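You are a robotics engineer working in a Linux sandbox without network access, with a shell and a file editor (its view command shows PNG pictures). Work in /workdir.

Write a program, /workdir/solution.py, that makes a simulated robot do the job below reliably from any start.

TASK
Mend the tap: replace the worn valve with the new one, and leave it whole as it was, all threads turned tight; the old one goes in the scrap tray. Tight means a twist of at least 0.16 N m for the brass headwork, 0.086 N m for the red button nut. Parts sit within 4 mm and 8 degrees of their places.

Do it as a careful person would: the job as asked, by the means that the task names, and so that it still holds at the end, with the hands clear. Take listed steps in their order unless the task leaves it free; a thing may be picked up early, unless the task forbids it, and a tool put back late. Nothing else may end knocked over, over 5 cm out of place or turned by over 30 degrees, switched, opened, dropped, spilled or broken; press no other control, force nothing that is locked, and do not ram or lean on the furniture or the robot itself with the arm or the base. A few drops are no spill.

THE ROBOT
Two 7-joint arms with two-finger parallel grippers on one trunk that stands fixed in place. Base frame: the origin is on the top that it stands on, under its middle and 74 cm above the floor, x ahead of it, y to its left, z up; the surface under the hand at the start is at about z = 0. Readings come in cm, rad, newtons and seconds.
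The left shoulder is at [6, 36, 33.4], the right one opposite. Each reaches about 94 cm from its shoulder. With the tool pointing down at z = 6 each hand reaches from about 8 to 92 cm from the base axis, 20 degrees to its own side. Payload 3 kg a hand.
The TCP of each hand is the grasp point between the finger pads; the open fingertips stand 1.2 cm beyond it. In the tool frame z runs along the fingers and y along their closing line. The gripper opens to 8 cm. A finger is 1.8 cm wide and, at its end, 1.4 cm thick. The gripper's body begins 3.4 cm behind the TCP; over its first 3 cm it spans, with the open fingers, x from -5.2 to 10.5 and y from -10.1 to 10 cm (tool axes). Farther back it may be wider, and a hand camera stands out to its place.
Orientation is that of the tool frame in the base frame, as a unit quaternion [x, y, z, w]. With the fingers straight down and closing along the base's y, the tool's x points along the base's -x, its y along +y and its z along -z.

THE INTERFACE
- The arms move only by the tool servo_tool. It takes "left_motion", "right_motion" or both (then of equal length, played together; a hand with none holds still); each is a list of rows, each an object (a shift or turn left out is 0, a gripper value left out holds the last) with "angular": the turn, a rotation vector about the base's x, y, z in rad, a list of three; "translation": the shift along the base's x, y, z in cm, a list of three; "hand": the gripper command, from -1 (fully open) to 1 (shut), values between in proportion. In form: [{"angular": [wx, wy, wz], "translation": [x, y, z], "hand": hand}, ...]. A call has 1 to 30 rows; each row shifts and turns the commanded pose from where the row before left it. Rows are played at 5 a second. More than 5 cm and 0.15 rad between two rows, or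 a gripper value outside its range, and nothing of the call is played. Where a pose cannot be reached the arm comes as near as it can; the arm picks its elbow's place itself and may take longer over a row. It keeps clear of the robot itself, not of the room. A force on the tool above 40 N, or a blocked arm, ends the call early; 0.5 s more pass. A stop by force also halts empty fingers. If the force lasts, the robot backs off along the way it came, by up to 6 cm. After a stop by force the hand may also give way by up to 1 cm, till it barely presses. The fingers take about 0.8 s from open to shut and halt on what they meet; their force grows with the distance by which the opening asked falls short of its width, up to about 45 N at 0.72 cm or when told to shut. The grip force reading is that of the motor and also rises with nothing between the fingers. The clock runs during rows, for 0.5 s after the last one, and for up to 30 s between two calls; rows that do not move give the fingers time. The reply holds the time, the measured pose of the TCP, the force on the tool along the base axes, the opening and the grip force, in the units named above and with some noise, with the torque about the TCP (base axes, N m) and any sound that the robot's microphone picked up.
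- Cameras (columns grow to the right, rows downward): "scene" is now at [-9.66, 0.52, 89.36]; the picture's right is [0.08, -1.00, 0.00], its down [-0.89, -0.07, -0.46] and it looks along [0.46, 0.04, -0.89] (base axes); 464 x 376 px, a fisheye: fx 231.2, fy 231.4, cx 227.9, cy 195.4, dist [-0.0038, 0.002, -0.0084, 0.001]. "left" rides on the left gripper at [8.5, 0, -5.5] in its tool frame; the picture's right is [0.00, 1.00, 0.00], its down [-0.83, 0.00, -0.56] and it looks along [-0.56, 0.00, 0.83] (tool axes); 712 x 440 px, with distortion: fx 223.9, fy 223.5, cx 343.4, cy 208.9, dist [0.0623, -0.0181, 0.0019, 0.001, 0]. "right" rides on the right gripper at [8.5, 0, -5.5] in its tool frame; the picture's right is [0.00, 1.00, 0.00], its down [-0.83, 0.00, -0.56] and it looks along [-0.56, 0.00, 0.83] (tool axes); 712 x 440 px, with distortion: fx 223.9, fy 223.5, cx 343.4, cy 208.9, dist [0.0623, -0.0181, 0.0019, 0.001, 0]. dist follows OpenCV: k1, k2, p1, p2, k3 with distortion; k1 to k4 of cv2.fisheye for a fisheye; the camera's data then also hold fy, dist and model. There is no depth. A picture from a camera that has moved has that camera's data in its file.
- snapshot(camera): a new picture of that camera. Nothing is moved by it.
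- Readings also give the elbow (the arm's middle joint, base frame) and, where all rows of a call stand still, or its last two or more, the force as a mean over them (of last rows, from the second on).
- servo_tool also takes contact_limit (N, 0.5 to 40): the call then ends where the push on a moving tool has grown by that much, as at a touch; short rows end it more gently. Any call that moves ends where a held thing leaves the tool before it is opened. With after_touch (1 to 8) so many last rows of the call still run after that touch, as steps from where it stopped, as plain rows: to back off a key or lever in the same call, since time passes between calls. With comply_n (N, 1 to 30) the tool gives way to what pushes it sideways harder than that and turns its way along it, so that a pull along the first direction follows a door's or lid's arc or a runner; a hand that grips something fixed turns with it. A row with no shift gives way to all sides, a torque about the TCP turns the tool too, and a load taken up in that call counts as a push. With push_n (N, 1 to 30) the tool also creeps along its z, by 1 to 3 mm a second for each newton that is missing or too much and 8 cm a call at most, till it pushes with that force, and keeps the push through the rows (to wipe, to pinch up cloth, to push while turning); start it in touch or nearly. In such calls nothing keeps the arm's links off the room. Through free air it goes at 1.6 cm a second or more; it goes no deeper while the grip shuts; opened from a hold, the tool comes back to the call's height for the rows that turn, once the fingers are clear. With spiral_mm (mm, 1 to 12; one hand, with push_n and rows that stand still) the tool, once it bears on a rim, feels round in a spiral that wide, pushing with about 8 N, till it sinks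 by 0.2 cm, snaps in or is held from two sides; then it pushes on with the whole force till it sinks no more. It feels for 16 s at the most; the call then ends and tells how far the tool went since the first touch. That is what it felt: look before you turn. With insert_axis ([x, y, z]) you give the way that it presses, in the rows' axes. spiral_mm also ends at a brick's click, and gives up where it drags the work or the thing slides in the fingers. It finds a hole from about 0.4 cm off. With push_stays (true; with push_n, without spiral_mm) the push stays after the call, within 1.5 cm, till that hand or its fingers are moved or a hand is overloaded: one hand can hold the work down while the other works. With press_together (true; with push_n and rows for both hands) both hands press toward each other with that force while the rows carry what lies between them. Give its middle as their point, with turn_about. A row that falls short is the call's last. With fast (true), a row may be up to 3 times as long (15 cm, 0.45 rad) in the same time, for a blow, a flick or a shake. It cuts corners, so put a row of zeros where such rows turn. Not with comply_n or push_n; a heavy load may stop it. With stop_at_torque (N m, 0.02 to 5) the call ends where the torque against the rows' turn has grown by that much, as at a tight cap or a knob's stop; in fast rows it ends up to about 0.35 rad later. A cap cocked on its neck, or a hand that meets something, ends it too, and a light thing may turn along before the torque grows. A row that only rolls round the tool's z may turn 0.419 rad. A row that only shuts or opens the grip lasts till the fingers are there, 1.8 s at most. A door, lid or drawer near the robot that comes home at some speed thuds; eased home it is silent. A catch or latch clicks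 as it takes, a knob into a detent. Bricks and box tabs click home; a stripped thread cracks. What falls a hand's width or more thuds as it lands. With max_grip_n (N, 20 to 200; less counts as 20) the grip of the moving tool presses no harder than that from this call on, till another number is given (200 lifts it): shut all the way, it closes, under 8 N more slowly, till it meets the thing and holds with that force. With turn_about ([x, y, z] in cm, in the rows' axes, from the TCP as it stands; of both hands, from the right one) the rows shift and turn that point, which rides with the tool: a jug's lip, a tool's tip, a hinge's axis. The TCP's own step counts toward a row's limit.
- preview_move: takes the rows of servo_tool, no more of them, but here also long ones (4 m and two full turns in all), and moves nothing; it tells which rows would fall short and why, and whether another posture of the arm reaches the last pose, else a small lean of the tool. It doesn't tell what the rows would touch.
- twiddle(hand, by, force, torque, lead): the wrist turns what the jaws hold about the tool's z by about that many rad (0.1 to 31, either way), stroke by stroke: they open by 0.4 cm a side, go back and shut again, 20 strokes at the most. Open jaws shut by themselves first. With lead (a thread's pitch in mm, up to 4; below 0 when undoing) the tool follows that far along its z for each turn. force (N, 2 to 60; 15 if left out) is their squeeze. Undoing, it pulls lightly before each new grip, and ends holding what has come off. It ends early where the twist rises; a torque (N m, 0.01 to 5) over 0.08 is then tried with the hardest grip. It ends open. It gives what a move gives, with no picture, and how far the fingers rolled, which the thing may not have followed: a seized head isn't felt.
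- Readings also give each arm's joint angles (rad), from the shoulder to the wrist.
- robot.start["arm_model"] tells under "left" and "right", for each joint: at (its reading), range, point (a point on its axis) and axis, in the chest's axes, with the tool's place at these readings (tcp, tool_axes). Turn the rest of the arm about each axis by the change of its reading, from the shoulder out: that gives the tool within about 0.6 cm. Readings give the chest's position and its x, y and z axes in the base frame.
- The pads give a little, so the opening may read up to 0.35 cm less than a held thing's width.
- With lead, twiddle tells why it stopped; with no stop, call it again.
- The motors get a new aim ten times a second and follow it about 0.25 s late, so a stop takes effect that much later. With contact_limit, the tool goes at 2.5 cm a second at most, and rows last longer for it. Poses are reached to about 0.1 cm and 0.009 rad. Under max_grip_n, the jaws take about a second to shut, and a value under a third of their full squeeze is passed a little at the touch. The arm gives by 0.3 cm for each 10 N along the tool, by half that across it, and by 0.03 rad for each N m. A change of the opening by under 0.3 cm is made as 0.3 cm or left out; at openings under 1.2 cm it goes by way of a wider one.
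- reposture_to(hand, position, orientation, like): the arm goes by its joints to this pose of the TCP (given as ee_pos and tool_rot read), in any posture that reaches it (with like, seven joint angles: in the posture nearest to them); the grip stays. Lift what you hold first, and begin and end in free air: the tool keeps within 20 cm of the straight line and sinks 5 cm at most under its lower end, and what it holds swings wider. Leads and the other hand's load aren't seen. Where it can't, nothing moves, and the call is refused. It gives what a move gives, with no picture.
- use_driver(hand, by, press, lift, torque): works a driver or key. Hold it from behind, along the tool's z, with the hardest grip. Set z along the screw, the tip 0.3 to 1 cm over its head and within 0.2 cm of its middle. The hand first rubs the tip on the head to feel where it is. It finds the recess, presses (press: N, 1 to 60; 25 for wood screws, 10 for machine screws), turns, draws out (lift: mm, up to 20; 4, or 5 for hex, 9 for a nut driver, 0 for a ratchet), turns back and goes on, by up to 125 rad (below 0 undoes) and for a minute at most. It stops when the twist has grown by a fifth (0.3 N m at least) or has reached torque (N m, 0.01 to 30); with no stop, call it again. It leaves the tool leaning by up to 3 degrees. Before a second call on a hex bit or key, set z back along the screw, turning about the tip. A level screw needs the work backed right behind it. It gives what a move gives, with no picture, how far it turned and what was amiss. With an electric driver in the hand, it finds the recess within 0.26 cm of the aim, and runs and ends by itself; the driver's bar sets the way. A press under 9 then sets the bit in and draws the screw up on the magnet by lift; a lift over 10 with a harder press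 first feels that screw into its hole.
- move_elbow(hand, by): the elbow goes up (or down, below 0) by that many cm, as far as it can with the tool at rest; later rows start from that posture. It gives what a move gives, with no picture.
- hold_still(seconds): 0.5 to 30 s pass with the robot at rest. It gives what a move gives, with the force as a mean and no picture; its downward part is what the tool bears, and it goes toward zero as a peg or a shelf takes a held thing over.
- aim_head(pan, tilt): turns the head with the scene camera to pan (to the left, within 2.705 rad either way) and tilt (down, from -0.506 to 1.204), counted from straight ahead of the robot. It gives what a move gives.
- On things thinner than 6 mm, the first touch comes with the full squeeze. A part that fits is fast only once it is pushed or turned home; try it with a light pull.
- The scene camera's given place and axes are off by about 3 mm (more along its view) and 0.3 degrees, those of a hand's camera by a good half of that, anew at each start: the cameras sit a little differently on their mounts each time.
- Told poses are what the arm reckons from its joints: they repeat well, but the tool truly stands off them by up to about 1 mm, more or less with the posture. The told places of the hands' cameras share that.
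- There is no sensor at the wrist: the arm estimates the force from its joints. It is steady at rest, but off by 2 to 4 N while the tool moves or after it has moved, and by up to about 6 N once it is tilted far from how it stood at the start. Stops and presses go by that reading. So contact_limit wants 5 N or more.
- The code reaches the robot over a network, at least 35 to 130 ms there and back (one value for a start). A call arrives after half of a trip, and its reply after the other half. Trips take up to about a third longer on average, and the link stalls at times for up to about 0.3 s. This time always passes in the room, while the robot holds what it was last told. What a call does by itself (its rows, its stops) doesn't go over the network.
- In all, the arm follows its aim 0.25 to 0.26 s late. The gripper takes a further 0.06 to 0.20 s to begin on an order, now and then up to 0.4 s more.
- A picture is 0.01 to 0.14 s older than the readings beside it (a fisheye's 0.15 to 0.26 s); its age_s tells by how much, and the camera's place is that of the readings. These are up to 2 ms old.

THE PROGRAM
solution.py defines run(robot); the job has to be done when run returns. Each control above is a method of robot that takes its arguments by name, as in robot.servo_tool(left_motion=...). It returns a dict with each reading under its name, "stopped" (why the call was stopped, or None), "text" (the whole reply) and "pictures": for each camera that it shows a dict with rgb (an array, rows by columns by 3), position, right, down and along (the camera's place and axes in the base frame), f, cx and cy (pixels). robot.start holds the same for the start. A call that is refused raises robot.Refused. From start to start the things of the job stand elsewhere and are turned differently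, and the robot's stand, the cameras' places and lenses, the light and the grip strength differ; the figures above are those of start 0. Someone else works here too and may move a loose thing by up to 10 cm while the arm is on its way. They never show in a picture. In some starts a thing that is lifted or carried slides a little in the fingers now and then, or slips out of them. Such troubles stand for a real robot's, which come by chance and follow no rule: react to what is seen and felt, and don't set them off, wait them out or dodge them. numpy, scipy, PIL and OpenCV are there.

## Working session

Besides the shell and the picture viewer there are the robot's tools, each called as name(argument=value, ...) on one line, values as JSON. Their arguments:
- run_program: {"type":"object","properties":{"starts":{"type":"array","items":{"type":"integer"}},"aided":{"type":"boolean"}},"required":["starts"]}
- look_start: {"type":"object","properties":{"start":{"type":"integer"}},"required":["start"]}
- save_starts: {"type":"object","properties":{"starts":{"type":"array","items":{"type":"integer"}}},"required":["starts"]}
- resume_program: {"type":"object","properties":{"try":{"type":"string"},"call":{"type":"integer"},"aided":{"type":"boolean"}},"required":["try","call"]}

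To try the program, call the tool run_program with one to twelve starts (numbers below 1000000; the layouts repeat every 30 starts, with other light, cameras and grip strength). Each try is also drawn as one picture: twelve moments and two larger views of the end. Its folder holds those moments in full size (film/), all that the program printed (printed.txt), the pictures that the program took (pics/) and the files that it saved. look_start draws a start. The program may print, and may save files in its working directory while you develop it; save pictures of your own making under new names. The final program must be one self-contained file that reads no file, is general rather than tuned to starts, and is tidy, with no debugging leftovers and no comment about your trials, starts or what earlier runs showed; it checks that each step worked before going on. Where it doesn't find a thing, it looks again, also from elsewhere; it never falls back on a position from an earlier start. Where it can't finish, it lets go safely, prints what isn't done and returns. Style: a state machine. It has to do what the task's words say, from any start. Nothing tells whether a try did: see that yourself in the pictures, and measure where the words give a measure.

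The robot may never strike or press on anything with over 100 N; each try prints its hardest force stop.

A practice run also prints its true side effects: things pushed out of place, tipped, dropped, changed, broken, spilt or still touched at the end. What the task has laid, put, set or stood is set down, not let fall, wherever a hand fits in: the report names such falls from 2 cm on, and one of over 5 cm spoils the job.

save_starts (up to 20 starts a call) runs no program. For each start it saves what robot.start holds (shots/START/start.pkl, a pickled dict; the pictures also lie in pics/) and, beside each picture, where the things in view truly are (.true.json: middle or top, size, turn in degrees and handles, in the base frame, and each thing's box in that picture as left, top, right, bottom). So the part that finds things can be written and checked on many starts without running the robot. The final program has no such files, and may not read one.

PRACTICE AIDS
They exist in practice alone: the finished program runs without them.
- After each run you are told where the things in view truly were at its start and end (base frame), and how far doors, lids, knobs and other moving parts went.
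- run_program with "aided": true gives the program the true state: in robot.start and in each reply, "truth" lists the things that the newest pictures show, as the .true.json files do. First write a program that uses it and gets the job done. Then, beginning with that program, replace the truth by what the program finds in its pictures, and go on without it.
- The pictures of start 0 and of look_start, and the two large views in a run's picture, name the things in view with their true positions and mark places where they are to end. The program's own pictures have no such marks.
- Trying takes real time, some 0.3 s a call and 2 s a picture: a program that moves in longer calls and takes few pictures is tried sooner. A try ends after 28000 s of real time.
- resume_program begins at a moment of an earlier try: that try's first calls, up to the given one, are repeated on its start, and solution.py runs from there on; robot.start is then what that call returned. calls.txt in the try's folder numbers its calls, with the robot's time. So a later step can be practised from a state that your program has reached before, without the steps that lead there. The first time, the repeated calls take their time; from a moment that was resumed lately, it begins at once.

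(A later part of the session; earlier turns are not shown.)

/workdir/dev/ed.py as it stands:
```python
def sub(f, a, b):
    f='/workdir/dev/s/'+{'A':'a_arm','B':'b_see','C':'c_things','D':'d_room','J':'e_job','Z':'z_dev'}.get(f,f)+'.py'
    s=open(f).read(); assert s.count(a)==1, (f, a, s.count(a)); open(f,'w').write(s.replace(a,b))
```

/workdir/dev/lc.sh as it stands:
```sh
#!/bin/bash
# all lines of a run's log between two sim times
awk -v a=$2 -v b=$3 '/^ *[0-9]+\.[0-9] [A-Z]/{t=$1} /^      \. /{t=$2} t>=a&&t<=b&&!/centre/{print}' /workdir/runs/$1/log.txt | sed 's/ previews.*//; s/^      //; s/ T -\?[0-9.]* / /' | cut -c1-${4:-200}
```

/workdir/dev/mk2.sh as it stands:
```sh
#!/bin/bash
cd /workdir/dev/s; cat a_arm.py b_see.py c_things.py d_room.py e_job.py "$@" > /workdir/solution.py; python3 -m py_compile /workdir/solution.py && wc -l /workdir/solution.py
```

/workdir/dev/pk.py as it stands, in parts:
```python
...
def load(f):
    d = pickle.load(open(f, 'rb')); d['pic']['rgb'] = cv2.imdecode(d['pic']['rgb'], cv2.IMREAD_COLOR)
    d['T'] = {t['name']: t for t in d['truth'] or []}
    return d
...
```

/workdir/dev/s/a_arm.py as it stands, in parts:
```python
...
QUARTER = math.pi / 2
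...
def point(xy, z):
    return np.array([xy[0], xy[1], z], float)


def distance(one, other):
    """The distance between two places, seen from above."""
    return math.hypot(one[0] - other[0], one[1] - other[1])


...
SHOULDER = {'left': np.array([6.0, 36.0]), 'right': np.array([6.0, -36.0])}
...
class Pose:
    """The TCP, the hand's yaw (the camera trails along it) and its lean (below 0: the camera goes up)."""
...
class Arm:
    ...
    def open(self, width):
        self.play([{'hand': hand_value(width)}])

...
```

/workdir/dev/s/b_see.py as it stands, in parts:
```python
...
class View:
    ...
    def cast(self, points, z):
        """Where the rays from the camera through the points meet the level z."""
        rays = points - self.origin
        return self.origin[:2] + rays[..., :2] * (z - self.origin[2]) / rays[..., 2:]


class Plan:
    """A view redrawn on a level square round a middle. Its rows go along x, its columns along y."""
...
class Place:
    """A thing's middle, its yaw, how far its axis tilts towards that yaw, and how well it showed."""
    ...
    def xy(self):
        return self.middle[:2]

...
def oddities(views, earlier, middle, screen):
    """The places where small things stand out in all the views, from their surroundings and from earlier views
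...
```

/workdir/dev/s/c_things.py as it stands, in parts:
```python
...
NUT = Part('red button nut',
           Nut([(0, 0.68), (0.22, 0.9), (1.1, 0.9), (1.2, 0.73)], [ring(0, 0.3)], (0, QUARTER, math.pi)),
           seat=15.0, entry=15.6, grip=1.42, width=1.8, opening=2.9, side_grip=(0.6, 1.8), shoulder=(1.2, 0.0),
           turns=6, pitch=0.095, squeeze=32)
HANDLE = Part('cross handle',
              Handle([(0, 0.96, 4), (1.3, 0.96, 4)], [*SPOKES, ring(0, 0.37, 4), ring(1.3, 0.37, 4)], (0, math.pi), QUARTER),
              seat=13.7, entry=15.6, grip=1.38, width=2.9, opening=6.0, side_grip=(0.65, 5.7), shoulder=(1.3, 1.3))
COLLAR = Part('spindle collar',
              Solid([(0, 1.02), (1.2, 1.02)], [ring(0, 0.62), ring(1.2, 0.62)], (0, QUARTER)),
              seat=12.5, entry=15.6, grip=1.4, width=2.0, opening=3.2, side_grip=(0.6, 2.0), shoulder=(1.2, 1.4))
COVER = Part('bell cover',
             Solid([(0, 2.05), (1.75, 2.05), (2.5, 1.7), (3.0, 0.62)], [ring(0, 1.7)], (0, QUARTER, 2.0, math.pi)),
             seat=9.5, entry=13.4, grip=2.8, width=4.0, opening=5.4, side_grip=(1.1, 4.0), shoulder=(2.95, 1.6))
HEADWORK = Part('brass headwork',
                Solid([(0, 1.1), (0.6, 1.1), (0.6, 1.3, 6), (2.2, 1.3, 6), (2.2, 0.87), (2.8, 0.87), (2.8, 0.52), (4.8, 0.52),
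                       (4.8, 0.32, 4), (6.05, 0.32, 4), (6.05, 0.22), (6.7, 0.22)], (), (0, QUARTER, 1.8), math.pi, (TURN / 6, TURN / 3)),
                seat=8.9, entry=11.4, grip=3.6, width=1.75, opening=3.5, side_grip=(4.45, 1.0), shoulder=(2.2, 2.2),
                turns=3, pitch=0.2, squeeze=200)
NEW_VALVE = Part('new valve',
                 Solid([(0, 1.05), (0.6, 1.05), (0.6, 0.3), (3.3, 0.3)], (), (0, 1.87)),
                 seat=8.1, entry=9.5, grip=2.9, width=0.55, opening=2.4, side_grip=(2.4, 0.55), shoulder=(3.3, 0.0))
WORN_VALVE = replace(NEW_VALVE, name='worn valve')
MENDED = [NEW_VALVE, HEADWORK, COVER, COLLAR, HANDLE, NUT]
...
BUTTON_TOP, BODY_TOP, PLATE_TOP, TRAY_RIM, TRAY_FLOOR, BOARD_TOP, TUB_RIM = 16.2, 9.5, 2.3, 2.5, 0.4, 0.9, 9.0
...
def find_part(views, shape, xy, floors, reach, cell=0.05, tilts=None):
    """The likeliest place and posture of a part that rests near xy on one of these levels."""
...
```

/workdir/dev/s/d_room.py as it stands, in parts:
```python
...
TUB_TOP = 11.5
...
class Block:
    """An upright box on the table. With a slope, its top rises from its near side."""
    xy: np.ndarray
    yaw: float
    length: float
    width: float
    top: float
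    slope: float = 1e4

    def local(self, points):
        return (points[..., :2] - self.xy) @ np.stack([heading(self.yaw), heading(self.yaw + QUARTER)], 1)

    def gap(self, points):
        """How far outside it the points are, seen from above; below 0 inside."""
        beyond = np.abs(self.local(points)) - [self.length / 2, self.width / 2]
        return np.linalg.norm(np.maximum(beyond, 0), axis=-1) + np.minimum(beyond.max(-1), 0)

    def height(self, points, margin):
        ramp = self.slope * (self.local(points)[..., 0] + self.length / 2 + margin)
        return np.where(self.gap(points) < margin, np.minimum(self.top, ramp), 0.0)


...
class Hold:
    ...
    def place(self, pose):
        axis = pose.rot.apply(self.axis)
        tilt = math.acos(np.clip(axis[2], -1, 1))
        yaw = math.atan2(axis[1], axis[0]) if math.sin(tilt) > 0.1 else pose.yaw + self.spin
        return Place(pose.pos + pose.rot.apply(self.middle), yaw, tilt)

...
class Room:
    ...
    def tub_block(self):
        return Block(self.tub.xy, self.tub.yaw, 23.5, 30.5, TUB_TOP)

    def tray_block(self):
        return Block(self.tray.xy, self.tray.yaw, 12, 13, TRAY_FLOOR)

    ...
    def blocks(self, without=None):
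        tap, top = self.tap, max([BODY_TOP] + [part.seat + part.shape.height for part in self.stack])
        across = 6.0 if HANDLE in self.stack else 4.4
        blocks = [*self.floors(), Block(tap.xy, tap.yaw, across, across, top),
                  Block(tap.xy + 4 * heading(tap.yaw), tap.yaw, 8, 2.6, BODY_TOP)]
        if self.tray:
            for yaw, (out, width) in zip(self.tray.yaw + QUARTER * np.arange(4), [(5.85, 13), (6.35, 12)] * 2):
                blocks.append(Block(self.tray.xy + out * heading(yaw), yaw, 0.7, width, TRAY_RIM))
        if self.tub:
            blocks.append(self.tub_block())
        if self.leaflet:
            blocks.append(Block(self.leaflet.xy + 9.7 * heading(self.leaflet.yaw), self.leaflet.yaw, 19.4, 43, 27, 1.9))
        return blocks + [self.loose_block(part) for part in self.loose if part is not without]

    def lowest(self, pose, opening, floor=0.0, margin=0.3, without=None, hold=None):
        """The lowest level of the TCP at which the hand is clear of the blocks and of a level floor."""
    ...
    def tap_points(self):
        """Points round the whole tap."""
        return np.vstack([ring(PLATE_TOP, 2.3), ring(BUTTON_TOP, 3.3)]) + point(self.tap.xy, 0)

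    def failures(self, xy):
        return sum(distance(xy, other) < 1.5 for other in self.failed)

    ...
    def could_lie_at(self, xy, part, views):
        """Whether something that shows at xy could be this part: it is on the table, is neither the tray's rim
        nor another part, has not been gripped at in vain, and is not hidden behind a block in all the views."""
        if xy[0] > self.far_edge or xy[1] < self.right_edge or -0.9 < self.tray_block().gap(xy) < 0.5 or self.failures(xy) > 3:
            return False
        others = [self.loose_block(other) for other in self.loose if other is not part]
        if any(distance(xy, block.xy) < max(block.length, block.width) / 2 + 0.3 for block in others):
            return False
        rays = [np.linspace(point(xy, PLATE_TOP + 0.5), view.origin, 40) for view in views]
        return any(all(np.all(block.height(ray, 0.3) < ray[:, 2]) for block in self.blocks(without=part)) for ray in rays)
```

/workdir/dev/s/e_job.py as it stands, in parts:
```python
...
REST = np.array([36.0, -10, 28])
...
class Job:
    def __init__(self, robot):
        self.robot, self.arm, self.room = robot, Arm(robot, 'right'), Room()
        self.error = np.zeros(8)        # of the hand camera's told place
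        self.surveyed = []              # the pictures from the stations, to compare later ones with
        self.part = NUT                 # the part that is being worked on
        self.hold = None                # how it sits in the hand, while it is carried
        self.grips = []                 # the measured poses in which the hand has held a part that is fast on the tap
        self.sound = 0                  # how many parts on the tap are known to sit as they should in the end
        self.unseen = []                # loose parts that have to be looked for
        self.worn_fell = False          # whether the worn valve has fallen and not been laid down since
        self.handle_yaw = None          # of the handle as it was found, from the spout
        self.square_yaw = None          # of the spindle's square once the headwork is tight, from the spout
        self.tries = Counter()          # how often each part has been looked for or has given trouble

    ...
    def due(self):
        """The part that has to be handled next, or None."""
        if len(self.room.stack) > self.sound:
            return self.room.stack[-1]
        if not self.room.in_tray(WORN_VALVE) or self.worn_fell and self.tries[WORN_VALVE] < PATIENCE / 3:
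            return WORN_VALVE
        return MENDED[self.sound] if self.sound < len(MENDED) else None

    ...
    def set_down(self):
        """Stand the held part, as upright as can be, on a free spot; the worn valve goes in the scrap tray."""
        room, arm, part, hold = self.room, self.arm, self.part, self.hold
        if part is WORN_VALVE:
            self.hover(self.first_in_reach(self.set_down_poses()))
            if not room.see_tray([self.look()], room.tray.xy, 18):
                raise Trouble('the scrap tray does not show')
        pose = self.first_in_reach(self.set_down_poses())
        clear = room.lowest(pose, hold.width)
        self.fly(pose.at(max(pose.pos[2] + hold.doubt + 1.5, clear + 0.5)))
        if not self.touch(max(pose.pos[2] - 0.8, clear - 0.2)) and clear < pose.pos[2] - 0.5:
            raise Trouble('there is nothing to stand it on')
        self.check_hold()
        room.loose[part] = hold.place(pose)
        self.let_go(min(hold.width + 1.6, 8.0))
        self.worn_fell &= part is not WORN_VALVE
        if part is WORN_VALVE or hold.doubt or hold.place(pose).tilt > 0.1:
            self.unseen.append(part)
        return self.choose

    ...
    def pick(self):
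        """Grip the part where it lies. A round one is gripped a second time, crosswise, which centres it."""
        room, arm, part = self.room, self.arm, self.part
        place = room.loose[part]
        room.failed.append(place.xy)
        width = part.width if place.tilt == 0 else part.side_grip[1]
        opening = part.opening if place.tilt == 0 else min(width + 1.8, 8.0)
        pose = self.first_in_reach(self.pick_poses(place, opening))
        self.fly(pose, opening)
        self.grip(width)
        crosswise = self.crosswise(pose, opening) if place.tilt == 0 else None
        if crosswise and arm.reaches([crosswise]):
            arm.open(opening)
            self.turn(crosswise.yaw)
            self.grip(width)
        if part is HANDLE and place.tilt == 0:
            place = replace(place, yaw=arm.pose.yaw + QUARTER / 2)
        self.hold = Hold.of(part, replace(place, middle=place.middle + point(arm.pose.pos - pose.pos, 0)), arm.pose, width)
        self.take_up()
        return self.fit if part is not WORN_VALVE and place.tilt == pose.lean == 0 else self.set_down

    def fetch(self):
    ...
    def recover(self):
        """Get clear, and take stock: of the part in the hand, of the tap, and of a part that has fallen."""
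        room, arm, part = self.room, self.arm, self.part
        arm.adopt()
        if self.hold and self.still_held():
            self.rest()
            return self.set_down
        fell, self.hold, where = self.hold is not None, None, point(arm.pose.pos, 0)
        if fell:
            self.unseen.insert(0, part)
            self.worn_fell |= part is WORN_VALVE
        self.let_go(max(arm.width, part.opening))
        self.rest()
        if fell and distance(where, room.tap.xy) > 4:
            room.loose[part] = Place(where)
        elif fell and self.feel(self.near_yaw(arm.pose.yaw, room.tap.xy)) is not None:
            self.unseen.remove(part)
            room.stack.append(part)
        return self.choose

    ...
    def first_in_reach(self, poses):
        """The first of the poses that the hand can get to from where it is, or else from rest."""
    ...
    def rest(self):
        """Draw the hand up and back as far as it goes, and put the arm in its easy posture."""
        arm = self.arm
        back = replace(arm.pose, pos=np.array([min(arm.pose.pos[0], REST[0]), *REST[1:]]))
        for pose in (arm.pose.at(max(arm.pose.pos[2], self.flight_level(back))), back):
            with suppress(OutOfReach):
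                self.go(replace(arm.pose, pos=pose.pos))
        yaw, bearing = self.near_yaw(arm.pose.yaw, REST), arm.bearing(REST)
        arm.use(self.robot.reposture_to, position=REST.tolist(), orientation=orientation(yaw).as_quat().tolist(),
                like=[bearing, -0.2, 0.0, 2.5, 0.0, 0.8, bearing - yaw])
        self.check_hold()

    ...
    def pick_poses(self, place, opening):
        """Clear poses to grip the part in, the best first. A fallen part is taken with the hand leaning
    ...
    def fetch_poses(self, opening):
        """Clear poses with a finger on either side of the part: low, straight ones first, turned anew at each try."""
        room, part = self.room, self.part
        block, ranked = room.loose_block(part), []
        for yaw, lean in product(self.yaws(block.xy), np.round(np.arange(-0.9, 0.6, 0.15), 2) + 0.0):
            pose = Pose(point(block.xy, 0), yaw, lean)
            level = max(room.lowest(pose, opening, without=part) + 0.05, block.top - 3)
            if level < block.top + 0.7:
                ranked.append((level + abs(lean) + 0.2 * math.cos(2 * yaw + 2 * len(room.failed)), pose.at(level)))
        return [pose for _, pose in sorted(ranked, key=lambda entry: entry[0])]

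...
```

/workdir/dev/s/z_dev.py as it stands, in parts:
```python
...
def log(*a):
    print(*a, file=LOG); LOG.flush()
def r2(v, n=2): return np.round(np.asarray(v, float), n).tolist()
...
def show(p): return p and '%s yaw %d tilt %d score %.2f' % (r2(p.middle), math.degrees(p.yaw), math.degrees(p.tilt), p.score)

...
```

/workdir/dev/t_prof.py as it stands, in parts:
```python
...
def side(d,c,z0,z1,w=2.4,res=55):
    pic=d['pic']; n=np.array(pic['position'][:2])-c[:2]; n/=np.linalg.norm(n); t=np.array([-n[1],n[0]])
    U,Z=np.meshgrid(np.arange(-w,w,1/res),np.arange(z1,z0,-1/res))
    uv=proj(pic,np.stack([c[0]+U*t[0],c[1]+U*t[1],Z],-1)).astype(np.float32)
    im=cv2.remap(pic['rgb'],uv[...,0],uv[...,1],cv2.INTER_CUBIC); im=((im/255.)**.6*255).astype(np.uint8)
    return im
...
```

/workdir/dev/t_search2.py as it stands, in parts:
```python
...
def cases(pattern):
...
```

View /tmp/m.png

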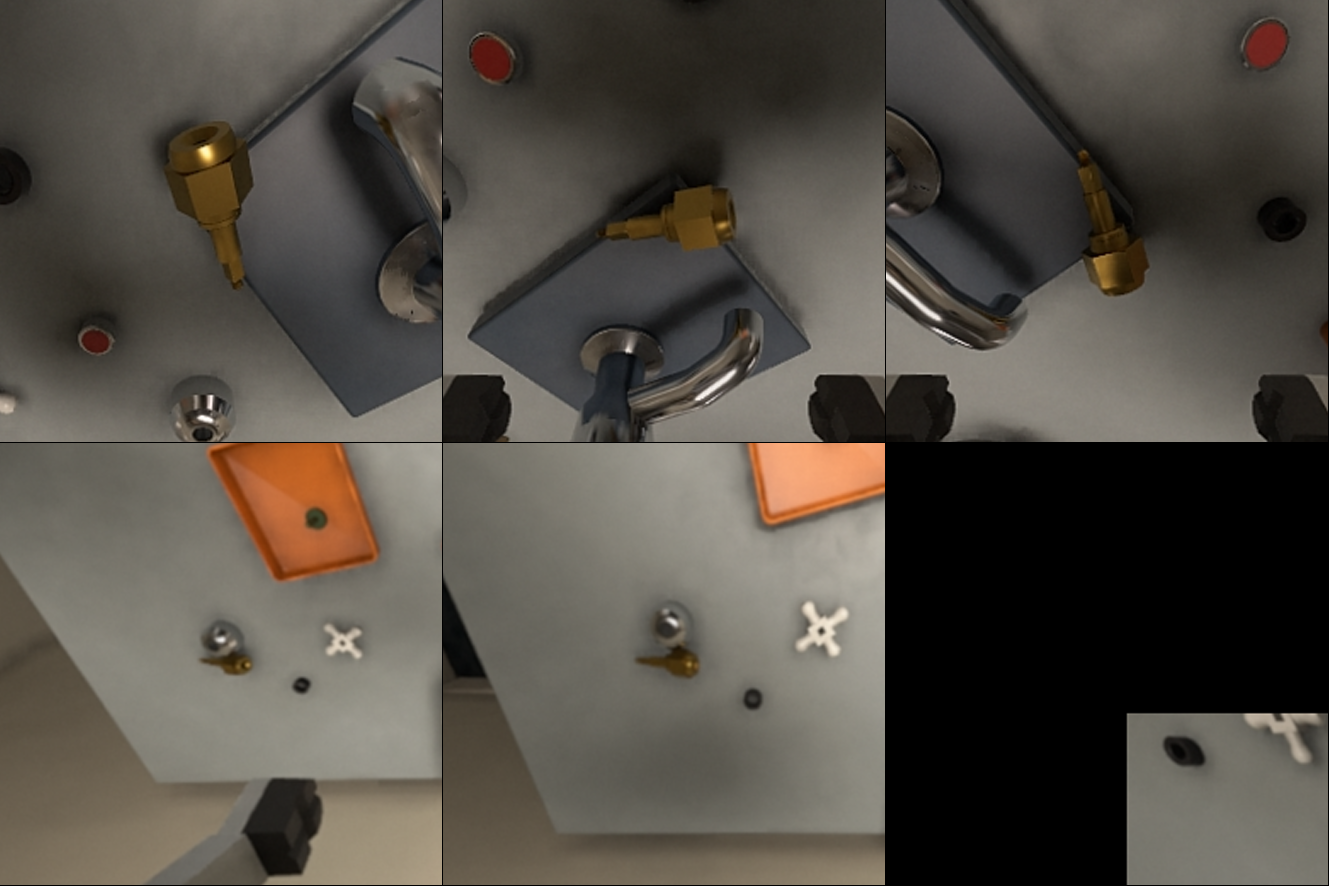

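```bash
cd /workdir; dev/lc.sh 033_start64 376 410 190; grep -n "SET_DOWN bell" -A3 runs/033_start64/log.txt | grep first_in; grep -n "locate" runs/033_start64/log.txt | head -7
```

```text
.  377.4 servo 15 [-1.0]  [27.51, 38.44, 13.5] F [-1.3, -1.3, 1.3] w 8.0 q [1.1, 1.0, 0.4, 1.1, -0.3, 1.1, 0.8] 
.  378.1 servo 1   [27.48, 38.48, 10.7] F [-1.8, -0.3, -0.9] w 8.0 q [1.1, 1.1, 0.3, 1.1, -0.3, 1.1, 0.8] 
find_part 1 [22.75, 34.98, 2.55] yaw 5 tilt 0 score 0.66
find_part 1 [22.75, 34.98, 2.55] yaw 5 tilt 0 score 0.67
   examine [22.5, 35.0] -> [22.75, 34.98, 2.55] yaw 5 tilt 0 score 0.67 | true [22.7, 35.0, 2.6] yaw -89.0 tilt 0
 378.1 PICK new valve
   first_in_reach [22.75, 34.98, 3.8] yaw 0.79 lean 0.00
.  382.0 servo 2 [0.4]  [22.7, 35.02, 9.02] F [0.9, -1.3, 0.3] w 6.11 q [0.6, 1.3, 1.1, 1.3, -1.2, 1.2, 1.0] 
.  382.7 servo 1 [0.4]  [22.73, 35.02, 9.03] F [1.2, -1.8, 0.5] w 4.1 q [0.6, 1.3, 1.1, 1.3, -1.2, 1.2, 1.0] 
.  383.5 servo 1   [22.78, 35.05, 8.28] F [-1.1, -1.1, 1.3] w 2.62 q [0.6, 1.3, 1.1, 1.3, -1.2, 1.2, 1.0] 
.  385.9 servo 9  {'contact_limit': 9} [22.74, 35.01, 3.84] F [-1.2, -0.9, 0.4] w 2.3 q [0.7, 1.3, 1.1, 1.3, -1.2, 1.2, 1.0] 
.  387.4 servo 1 [1.0] {'max_grip_n': 22} [22.75, 35.02, 3.85] F [-1.2, -0.9, 0.4] w 0.51 q [0.7, 1.3, 1.1, 1.3, -1.2, 1.2, 1.0] 
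.  388.6 servo 3   [22.73, 35.02, 5.33] F [-0.9, -0.7, -0.8] w 0.54 q [0.7, 1.3, 1.1, 1.3, -1.2, 1.2, 1.0] 
 388.6 FIT new valve
.  391.7 servo 3   [22.81, 34.98, 10.94] F [-1.0, -1.1, -0.7] w 0.54 q [0.6, 1.5, 1.5, 1.3, -1.5, 1.5, 1.1] 
.  392.4 servo 14   [22.77, 34.64, 11.14] F [-1.1, -0.1, -0.7] w 0.54 q [0.5, 1.5, 1.5, 1.3, -1.5, 1.5, 1.1] 
   TROUBLE in first_in_reach : it found no way there; nothing moved
   TROUBLE in fit : it found no way there; nothing moved
 392.4 RECOVER new valve
.  393.3 servo 2   [22.73, 34.64, 11.69] F [-1.3, -0.7, -1.6] w 0.54 q [0.5, 1.5, 1.5, 1.3, -1.5, 1.5, 1.1] 
.  396.7 servo 14   [22.76, -10.03, 27.92] F [-0.5, -0.5, -0.5] w 0.54 q [-0.9, 1.5, 2.1, 2.8, -1.0, 1.7, 1.1] 
   TROUBLE in recover : it found no way there; nothing moved
 396.7 RECOVER new valve
.  397.6 servo 1   [22.77, -10.0, 27.91] F [-0.5, -0.6, -0.3] w 0.54 q [-0.9, 1.5, 2.1, 2.8, -1.0, 1.7, 1.1] 
.  398.4 servo 1   [22.75, -10.01, 28.02] F [-0.8, -0.9, -0.1] w 0.54 q [-0.9, 1.5, 2.1, 2.8, -1.0, 1.7, 1.1] 
   TROUBLE in recover : it found no way there; nothing moved
 398.4 RECOVER new valve
.  399.2 servo 1   [22.75, -10.01, 28.0] F [-0.8, -0.7, 0.3] w 0.54 q [-0.9, 1.5, 2.1, 2.8, -1.0, 1.7, 1.1] 
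.  400.0 servo 1   [22.74, -10.01, 28.01] F [-0.8, -0.7, 0.4] w 0.54 q [-0.9, 1.5, 2.1, 2.8, -1.0, 1.7, 1.1] 
   TROUBLE in recover : it found no way there; nothing moved
 400.0 RECOVER new valve
.  400.8 servo 1   [22.75, -10.01, 28.01] F [-0.6, -1.1, 0.1] w 0.54 q [-0.9, 1.5, 2.1, 2.8, -1.0, 1.7, 1.1] 
.  401.6 servo 1   [22.75, -10.02, 28.0] F [-0.6, -1.2, 0.1] w 0.54 q [-0.9, 1.5, 2.1, 2.8, -1.0, 1.7, 1.1] 
   TROUBLE in recover : it found no way there; nothing moved
 401.6 RECOVER new valve
.  402.4 servo 1   [22.76, -10.01, 28.0] F [-0.1, -1.1, 0.0] w 0.54 q [-0.9, 1.5, 2.1, 2.8, -1.0, 1.7, 1.1] 
.  403.2 servo 1   [22.76, -10.01, 28.0] F [-0.1, -1.1, 0.0] w 0.54 q [-0.9, 1.5, 2.1, 2.8, -1.0, 1.7, 1.1] 
.  408.0 repos 0  {'hand': 'right', 'position': [36.0, -10.0, 28.0], 'orientation': [-0.3799955904198306, 0.9249882979051597, 0.0, 0.0], 'like': [0.714090698612158, -0.2, 0.0, 2.5, 0.0, 0.8,
 408.0 SET_DOWN new valve
   first_in_reach [49.66, -29.45, 2.9] yaw 0.78 lean 0.00
150-   first_in_reach [40.66, -29.45, 2.8] yaw 2.47 lean 0.00
6:      locate PLATE [30.49, 14.54, 2.3] yaw 156 tilt 0 score 0.67
7:      locate BOARD [22.43, 34.93, 0.9] yaw 90 tilt 0 score 0.56
8:      locate BOARD [22.6, 34.86, 0.9] yaw 90 tilt 0 score 0.56
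9:      locate TUB [54.1, 12.35, 9.0] yaw 0 tilt 0 score 0.63
10:      locate TUB [54.19, 12.45, 9.0] yaw 0 tilt 0 score 0.62
11:      locate LEAFLET [33.34, 51.42, 0.0] yaw 3 tilt 0 score 0.44
12:      locate LEAFLET [33.34, 51.39, 0.0] yaw 3 tilt 0 score 0.44
```

```bash
cd /workdir; cp -r dev/s dev/s_033; cat > /tmp/v2.py <<'E'
exec(open('/workdir/dev/t_search2.py').read())
def oddities2(views, earlier, middle, screen):
    def contrast(tone):
        return np.abs(tone - cv2.medianBlur(np.uint8(np.clip(40 * tone, 0, 255)), 31) / 40).max(-1)
    logs, count = 0.0, 0
    for view, before in zip(views, earlier or [None] * len(views)):
        plan = Plan(view, middle, 45, 0.16)
        hull = cv2.convexHull(np.int32((view.cast(screen, plan.z) - plan.corner) / plan.cell))
        odd, seen = contrast(plan.tone), plan.seen & (cv2.fillConvexPoly(np.zeros(plan.seen.shape, np.uint8), hull, 1).T == 0)
        if before:
            old = Plan(before, middle, 45, 0.16)
            odd, seen = np.minimum(odd, contrast(plan.tone - old.tone + 3)), seen & old.seen
        logs, count = logs + seen * np.log(cv2.GaussianBlur(odd * seen, (0, 0), 4) + 0.02), count + seen
    odd = np.float32((count > 0) * np.exp(logs / np.maximum(count, 1) - np.linalg.norm(plan.xy - middle[:2], axis=-1) / 40))
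    peaks = (odd == cv2.dilate(odd, np.ones((17, 17)))) & (odd > 0.08)
    return plan.xy[peaks][np.argsort(-odd[peaks])]
seen=set()
for pat in ('030*','031*','033*'):
  for c,room,part,views,earlier,t in cases(pat):
    k=(c['run'],c['key'],tuple(np.round(t/2)))
    if k in seen: continue
    seen.add(k); out=[]
    for f in (oddities,oddities2):
        sp=[s for s in f(views,earlier,point(t+[5,5],0.6),room.tap_points()) if room.could_lie_at(s,part,views)]
        hit=[i for i,s in enumerate(sp) if distance(s,t)<3]
        out.append('%s/%d'%(hit[0] if hit else '-',len(sp)))
    print(c['run'],c['key'],r2(t,1),*out)
E
python3 /tmp/v2.py 2>&1 | cut -c1-220
```

```text
030_start31 handle [35.5, -10.0] 0/1 0/1
030_start31 collar [41.3, -3.0] 0/1 0/1
030_start31 headwork [40.1, -8.0] 0/1 0/1
030_start37 collar [33.1, 0.1] 0/1 0/1
030_start37 cover [53.8, -5.6] -/1 -/1
030_start38 handle [49.9, -14.8] 0/1 0/1
030_start38 collar [33.9, 0.9] 0/1 0/1
030_start38 cover [24.3, -1.9] 0/1 0/4
030_start38 headwork [29.6, -1.5] 0/8 0/2
030_start42 collar [56.6, -18.1] 0/1 0/1
030_start42 cover [35.9, -12.7] 0/2 0/1
030_start42 headwork [30.0, -7.5] 0/1 0/1
030_start47 handle [34.0, 4.6] 0/1 0/1
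030_start47 collar [27.6, -4.6] 0/1 0/1
030_start47 cover [14.5, -14.6] 0/2 0/2
030_start47 headwork [36.1, -21.6] 0/2 0/3
031_start31 collar [62.1, -30.9] 0/1 0/1
031_start31 headwork [34.1, -7.5] 0/1 0/1
031_start34 cover [36.9, -11.9] -/0 -/0
031_start37 handle [39.5, -6.8] 0/1 0/1
031_start38 valve [34.9, -3.8] 0/1 0/1
031_start42 handle [25.7, 2.8] 0/1 0/1
031_start42 handle [26.6, 3.1] 2/4 1/2
031_start53 cover [52.6, -16.6] 0/1 0/1
031_start53 valve [24.0, -26.6] 1/3 1/5
031_start53 cover [58.2, -14.1] 1/2 1/2
033_start43 valve [29.6, -13.9] 0/2 0/2
033_start60 nut [26.6, 19.4] 0/5 0/4
033_start60 cover [48.9, -20.0] 0/1 0/1
033_start60 valve [30.6, -8.4] 0/2 0/1
033_start60 cover [53.6, -21.7] 1/3 0/2
033_start60 cover [36.4, -38.3] 1/5 1/4
033_start61 handle [30.4, 7.8] 0/1 0/1
033_start61 valve [25.7, -14.3] 0/2 0/2
033_start61 headwork [35.0, -26.9] 0/2 0/2
033_start62 handle [45.5, 19.9] -/0 -/0
033_start62 collar [28.8, 5.2] 0/1 0/1
033_start63 handle [46.5, 0.4] 0/1 0/1
033_start63 headwork [29.1, 6.5] 0/3 0/3
033_start63 headwork [29.5, 7.0] 0/3 0/3
033_start64 headwork [53.9, -14.6] 0/1 0/1
033_start64 headwork [42.7, -31.5] 0/2 0/2
033_start65 valve [27.5, -17.7] 0/2 0/2
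033_start65 nut [38.3, -9.5] 1/3 1/2
033_start66 cover [34.9, 0.4] 0/1 0/1
033_start66 valve [28.2, -24.2] 0/1 0/1
033_start66 valve [29.8, -15.2] 0/9 -/1
```

```bash
cd /workdir; cat > /tmp/e1.py <<'E'
exec(open('/workdir/dev/ed.py').read())
sub('J', """            level = max(room.lowest(pose, opening, without=part) + 0.05, block.top - 3)
""", """            level = max(block.top - 3, *(room.lowest(pose, width, without=part) + 0.05 for width in np.linspace(0, opening, 4)))
""")
sub('J', '''"""Clear poses with a finger on either side of the part: low, straight ones first, turned anew at each try."""''',
 '''"""Clear poses with nothing but the part between the fingers: low, straight ones first, turned anew at each try."""''')
sub('J', """        back = replace(arm.pose, pos=np.array([min(arm.pose.pos[0], REST[0]), *REST[1:]]))
""", """        back = replace(arm.pose, pos=np.array([min(arm.pose.pos[0], REST[0]), *REST[1:]]) if arm.pose.lean else REST)
""")
sub('J', """        if fell:
            self.unseen.insert(0, part)
""", """        if fell:
            self.unseen[:0] = [*room.neighbours(where, 15), part]
""")
sub('J', """        self.worn_fell = False  """, """        self.in_the_way = None          # a loose part that has to be moved before its neighbour can be gripped
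        self.worn_fell = False  """)
sub('J', '''        """The part that has to be handled next, or None."""
''', '''        """The part that has to be handled next, or None."""
        if self.in_the_way:
            return self.in_the_way
''')
sub('J', """        self.worn_fell &= part is not WORN_VALVE
""", """        self.worn_fell, self.in_the_way = self.worn_fell and part is not WORN_VALVE, None
""")
sub('J', """        pose = self.first_in_reach(self.pick_poses(place, opening))
""", """        poses, crowd = self.pick_poses(place, opening), room.neighbours(place.xy, 8, without=part)
        if crowd and not poses and not self.in_the_way:
            self.in_the_way = crowd[0]
            return self.choose
        pose = self.first_in_reach(poses)
""")
sub('J', """        return self.fit if part is not WORN_VALVE and place.tilt == pose.lean == 0 else self.set_down
""", """        return self.fit if part not in (WORN_VALVE, self.in_the_way) and place.tilt == pose.lean == 0 else self.set_down
""")
sub('J', """        fell, self.hold, where = self.hold is not None, None, point(arm.pose.pos, 0)
""", """        fell, where = self.hold is not None, point(arm.pose.pos, 0)
        self.hold = self.in_the_way = None
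""")
sub('D', """    def failures(self, xy):
""", '''    def neighbours(self, xy, reach, without=None):
        """The loose parts of the tap within reach of xy, the nearest first."""
        parts = [part for part in MENDED if part in self.loose and part is not without and distance(self.loose[part].xy, xy) < reach]
        return sorted(parts, key=lambda part: distance(self.loose[part].xy, xy))

    def failures(self, xy):
''')
sub('D', '''        """Whether something that shows at xy could be this part: it is on the table, is neither the tray's rim
        nor another part, has not been gripped at in vain, and is not hidden behind a block in all the views."""
        if xy[0] > self.far_edge or xy[1] < self.right_edge or -0.9 < self.tray_block().gap(xy) < 0.5 or self.failures(xy) > 3:
            return False
''', '''        """Whether something that shows at xy could be this part: it is on the table, is not the robot, the tray's
        rim or another part, has not been gripped at in vain, and is not hidden behind a block in all the views."""
        if xy[0] > self.far_edge or xy[1] < self.right_edge or min(distance(xy, foot) for foot in [(0, 0), *SHOULDER.values()]) < 14:
            return False
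        if -0.9 < self.tray_block().gap(xy) < 0.5 or self.failures(xy) > 3:
            return False
''')
sub('D', """        return any(all(np.all(block.height(ray, 0.3) < ray[:, 2]) for block in self.blocks(without=part)) for ray in rays)""",
"""        return any(all(np.all(block.height(ray, 0.3 - block.overhang) < ray[:, 2]) for block in self.blocks(without=part)) for ray in rays)""")
sub('D', '''    """An upright box on the table. With a slope, its top rises from its near side."""''','''    """An upright box on the table. With a slope, its top rises from its near side; a part can lie under its overhang."""''')
sub('D', """    slope: float = 1e4
""", """    slope: float = 1e4
    overhang: float = 0.0
""")
sub('D', "23.5, 30.5, TUB_TOP)", "23.5, 30.5, TUB_TOP, overhang=1.5)")
E
python3 /tmp/e1.py; cat > /tmp/v3.py <<'E'
exec(open('/workdir/dev/t_search2.py').read())
for c,room,part,views,earlier,t in cases('033_start62*'):
    if part is not HANDLE: continue
    sp=[s for s in oddities(views,earlier,point(t+[5,5],0.6),room.tap_points()) if room.could_lie_at(s,part,views)]
    print(r2(sp,1), vars(room.tub_block()))
    p=find_part(views,part.shape,sp[0],[0.0],3.0); print(show(p))
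    class A(Arm):
        def __init__(s): s.side='right'; s.pose=Pose(REST,0.5)
    j=Job.__new__(Job); j.room=room; j.arm=A(); j.part=part; room.loose[part]=Place(np.array([45.5,19.9,0.65]),math.radians(-41))
    for ps in (j.pick_poses(room.loose[part],6.0), j.fetch_poses(8.0)): print([(r2(p.pos),round(p.yaw,2),round(p.lean,2)) for p in ps[:4]])
    break
E
python3 /tmp/v3.py
```

```text
[[46.8, 18.9], [46.8, 21.0]] {'xy': array([58.44424496, 17.20164191]), 'yaw': np.float64(-0.00016067462813028563), 'length': 23.5, 'width': 30.5, 'top': 11.5, 'slope': 10000.0, 'overhang': 1.5}
[45.57, 19.78, 0.65] yaw 48 tilt 0 score 0.44
[]
[]
```

```bash
cd /workdir; python3 - <<'E'
import json,glob
for f in sorted(glob.glob('/workdir/shots/*/pics/*scene*.true.json'))[:30]:
    T=json.load(open(f)); T=T if isinstance(T,list) else T.get('things',T)
    out=[]
    for t in T:
        if any(k in t['name'] for k in ('tub','rag','cloth','bowl','basin')): out.append((t['name'],t.get('centre'),t.get('size'),t.get('top')))
    print(f.split('/')[3],out)
E
```

```text
0 [('white washing tub', [59.0, 3.0, 4.5], [30.0, 23.0, 9.0], None)]
1 [('white washing tub', [54.0, 13.0, 4.5], [30.0, 23.0, 9.0], None)]
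10 [('white washing tub', [64.0, 8.0, 4.5], [30.0, 23.0, 9.0], None)]
11 [('white washing tub', [59.0, 18.0, 4.5], [30.0, 23.0, 9.0], None)]
12 []
13 [('white washing tub', [59.0, 13.0, 4.5], [30.0, 23.0, 9.0], None)]
14 [('white washing tub', [54.0, 18.0, 4.5], [30.0, 23.0, 9.0], None)]
15 [('white washing tub', [64.0, 13.0, 4.5], [30.0, 23.0, 9.0], None)]
16 [('white washing tub', [54.0, 3.0, 4.5], [30.0, 23.0, 9.0], None)]
17 [('white washing tub', [54.0, 8.0, 4.5], [30.0, 23.0, 9.0], None)]
18 [('white washing tub', [54.0, 8.0, 4.5], [30.0, 23.0, 9.0], None)]
19 [('white washing tub', [59.0, 8.0, 4.5], [30.0, 23.0, 9.0], None)]
2 [('white washing tub', [59.0, 18.0, 4.5], [30.0, 23.0, 9.0], None)]
20 [('white washing tub', [54.0, 13.0, 4.5], [30.0, 23.0, 9.0], None)]
21 [('white washing tub', [59.0, 13.0, 4.5], [30.0, 23.0, 9.0], None)]
22 [('white washing tub', [54.0, 18.0, 4.5], [30.0, 23.0, 9.0], None)]
23 [('white washing tub', [49.0, 3.0, 4.5], [30.0, 23.0, 9.0], None)]
24 [('white washing tub', [59.0, 8.0, 4.5], [30.0, 23.0, 9.0], None)]
25 [('white washing tub', [59.0, 3.0, 4.5], [30.0, 23.0, 9.0], None)]
26 [('white washing tub', [64.0, 18.0, 4.5], [30.0, 23.0, 9.0], None)]
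27 [('white washing tub', [59.0, 18.0, 4.5], [30.0, 23.0, 9.0], None)]
28 [('white washing tub', [64.0, 13.0, 4.5], [30.0, 23.0, 9.0], None)]
29 [('white washing tub', [59.0, 13.0, 4.5], [30.0, 23.0, 9.0], None)]
3 [('white washing tub', [64.0, 13.0, 4.5], [30.0, 23.0, 9.0], None)]
4 [('white washing tub', [54.0, 13.0, 4.5], [30.0, 23.0, 9.0], None)]
5 [('white washing tub', [54.0, 13.0, 4.5], [30.0, 23.0, 9.0], None)]
6 [('white washing tub', [54.0, 8.0, 4.5], [30.0, 23.0, 9.0], None)]
7 [('white washing tub', [54.0, 13.0, 4.5], [30.0, 23.0, 9.0], None)]
8 [('white washing tub', [59.0, 18.0, 4.5], [30.0, 23.0, 9.0], None)]
9 [('white washing tub', [54.0, 13.0, 4.5], [30.0, 23.0, 9.0], None)]
```

```bash
cd /workdir; cat > /tmp/e1.py <<'E'
exec(open('/workdir/dev/ed.py').read())
sub('D', "23.5, 30.5, TUB_TOP, overhang=1.5)", "23.5, 30.5, TUB_RIM, overhang=1.5)")
sub('D', "            blocks.append(self.tub_block())\n", "            blocks += [self.tub_block(), Block(self.tub.xy, self.tub.yaw, 17, 24, TUB_TOP)]\n")
E
python3 /tmp/e1.py; cat > /tmp/v3.py <<'E'
exec(open('/workdir/dev/t_search2.py').read())
for c,room,part,views,earlier,t in cases('033_start62*'):
    class A(Arm):
        def __init__(s): s.side='right'; s.pose=Pose(REST,0.5)
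    j=Job.__new__(Job); j.room=room; j.arm=A()
    for part,x,yaw,tilt in ((HANDLE,45.5,-41,0),(HANDLE,44.9,0,0),(NUT,46.9,0,0),(NUT,45.5,0,0),(NUT,44,0,0),(COLLAR,46.8,90,QUARTER),(COLLAR,45,90,QUARTER),(COVER,45.7,0,0),(COVER,45.7,90,QUARTER),(HEADWORK,46,90,1.8),(HEADWORK,44.5,0,1.8),(NEW_VALVE,46,90,1.87)):
        j.part=part; room.loose={part:Place(np.array([x,19.9,part.shape.rest(tilt)]),math.radians(yaw),tilt)}
        op=part.opening if tilt==0 else min(part.side_grip[1]+1.8,8)
        print(part.name,x,tilt,*[[(r2(p.pos[2]),round(float(p.yaw),2),round(float(p.lean),2)) for p in ps[:2]] for ps in (j.pick_poses(room.loose[part],op), j.fetch_poses(min(max(2 * part.shape.radius, part.shape.height) + 2.2, 8.0)))])
    break
E
python3 /tmp/v3.py
```

```text
cross handle 45.5 0 [] []
cross handle 44.9 0 [] []
red button nut 46.9 0 [] []
red button nut 45.5 0 [] []
red button nut 44 0 [] []
spindle collar 46.8 1.5707963267948966 [] []
spindle collar 45 1.5707963267948966 [] []
bell cover 45.7 0 [] []
bell cover 45.7 1.5707963267948966 [] []
brass headwork 46 1.8 [] []
brass headwork 44.5 1.8 [] []
new valve 46 1.87 [] []
```

```bash
cd /workdir; sed -i 's/j=Job.__new__(Job);/room.tap.middle[1]=-5; room.tray=None; j=Job.__new__(Job);/' /tmp/v3.py; python3 /tmp/v3.py
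```

```text
cross handle 45.5 0 [] []
cross handle 44.9 0 [] [(1.62, 3.14, -0.75)]
red button nut 46.9 0 [] []
red button nut 45.5 0 [] []
red button nut 44 0 [(1.61, 0.0, 0.55), (1.62, 3.14, -0.65)] [(1.62, 3.14, -0.75), (1.64, 3.4, -0.9)]
spindle collar 46.8 1.5707963267948966 [] []
spindle collar 45 1.5707963267948966 [] []
bell cover 45.7 0 [] []
bell cover 45.7 1.5707963267948966 [] []
brass headwork 46 1.8 [] []
brass headwork 44.5 1.8 [] [(1.62, 3.14, -0.75), (1.64, 3.14, -0.9)]
new valve 46 1.87 [] []
```

```bash
cd /workdir; dev/mk2.sh z_dev.py x3.py
```

```text
1575 /workdir/solution.py
```

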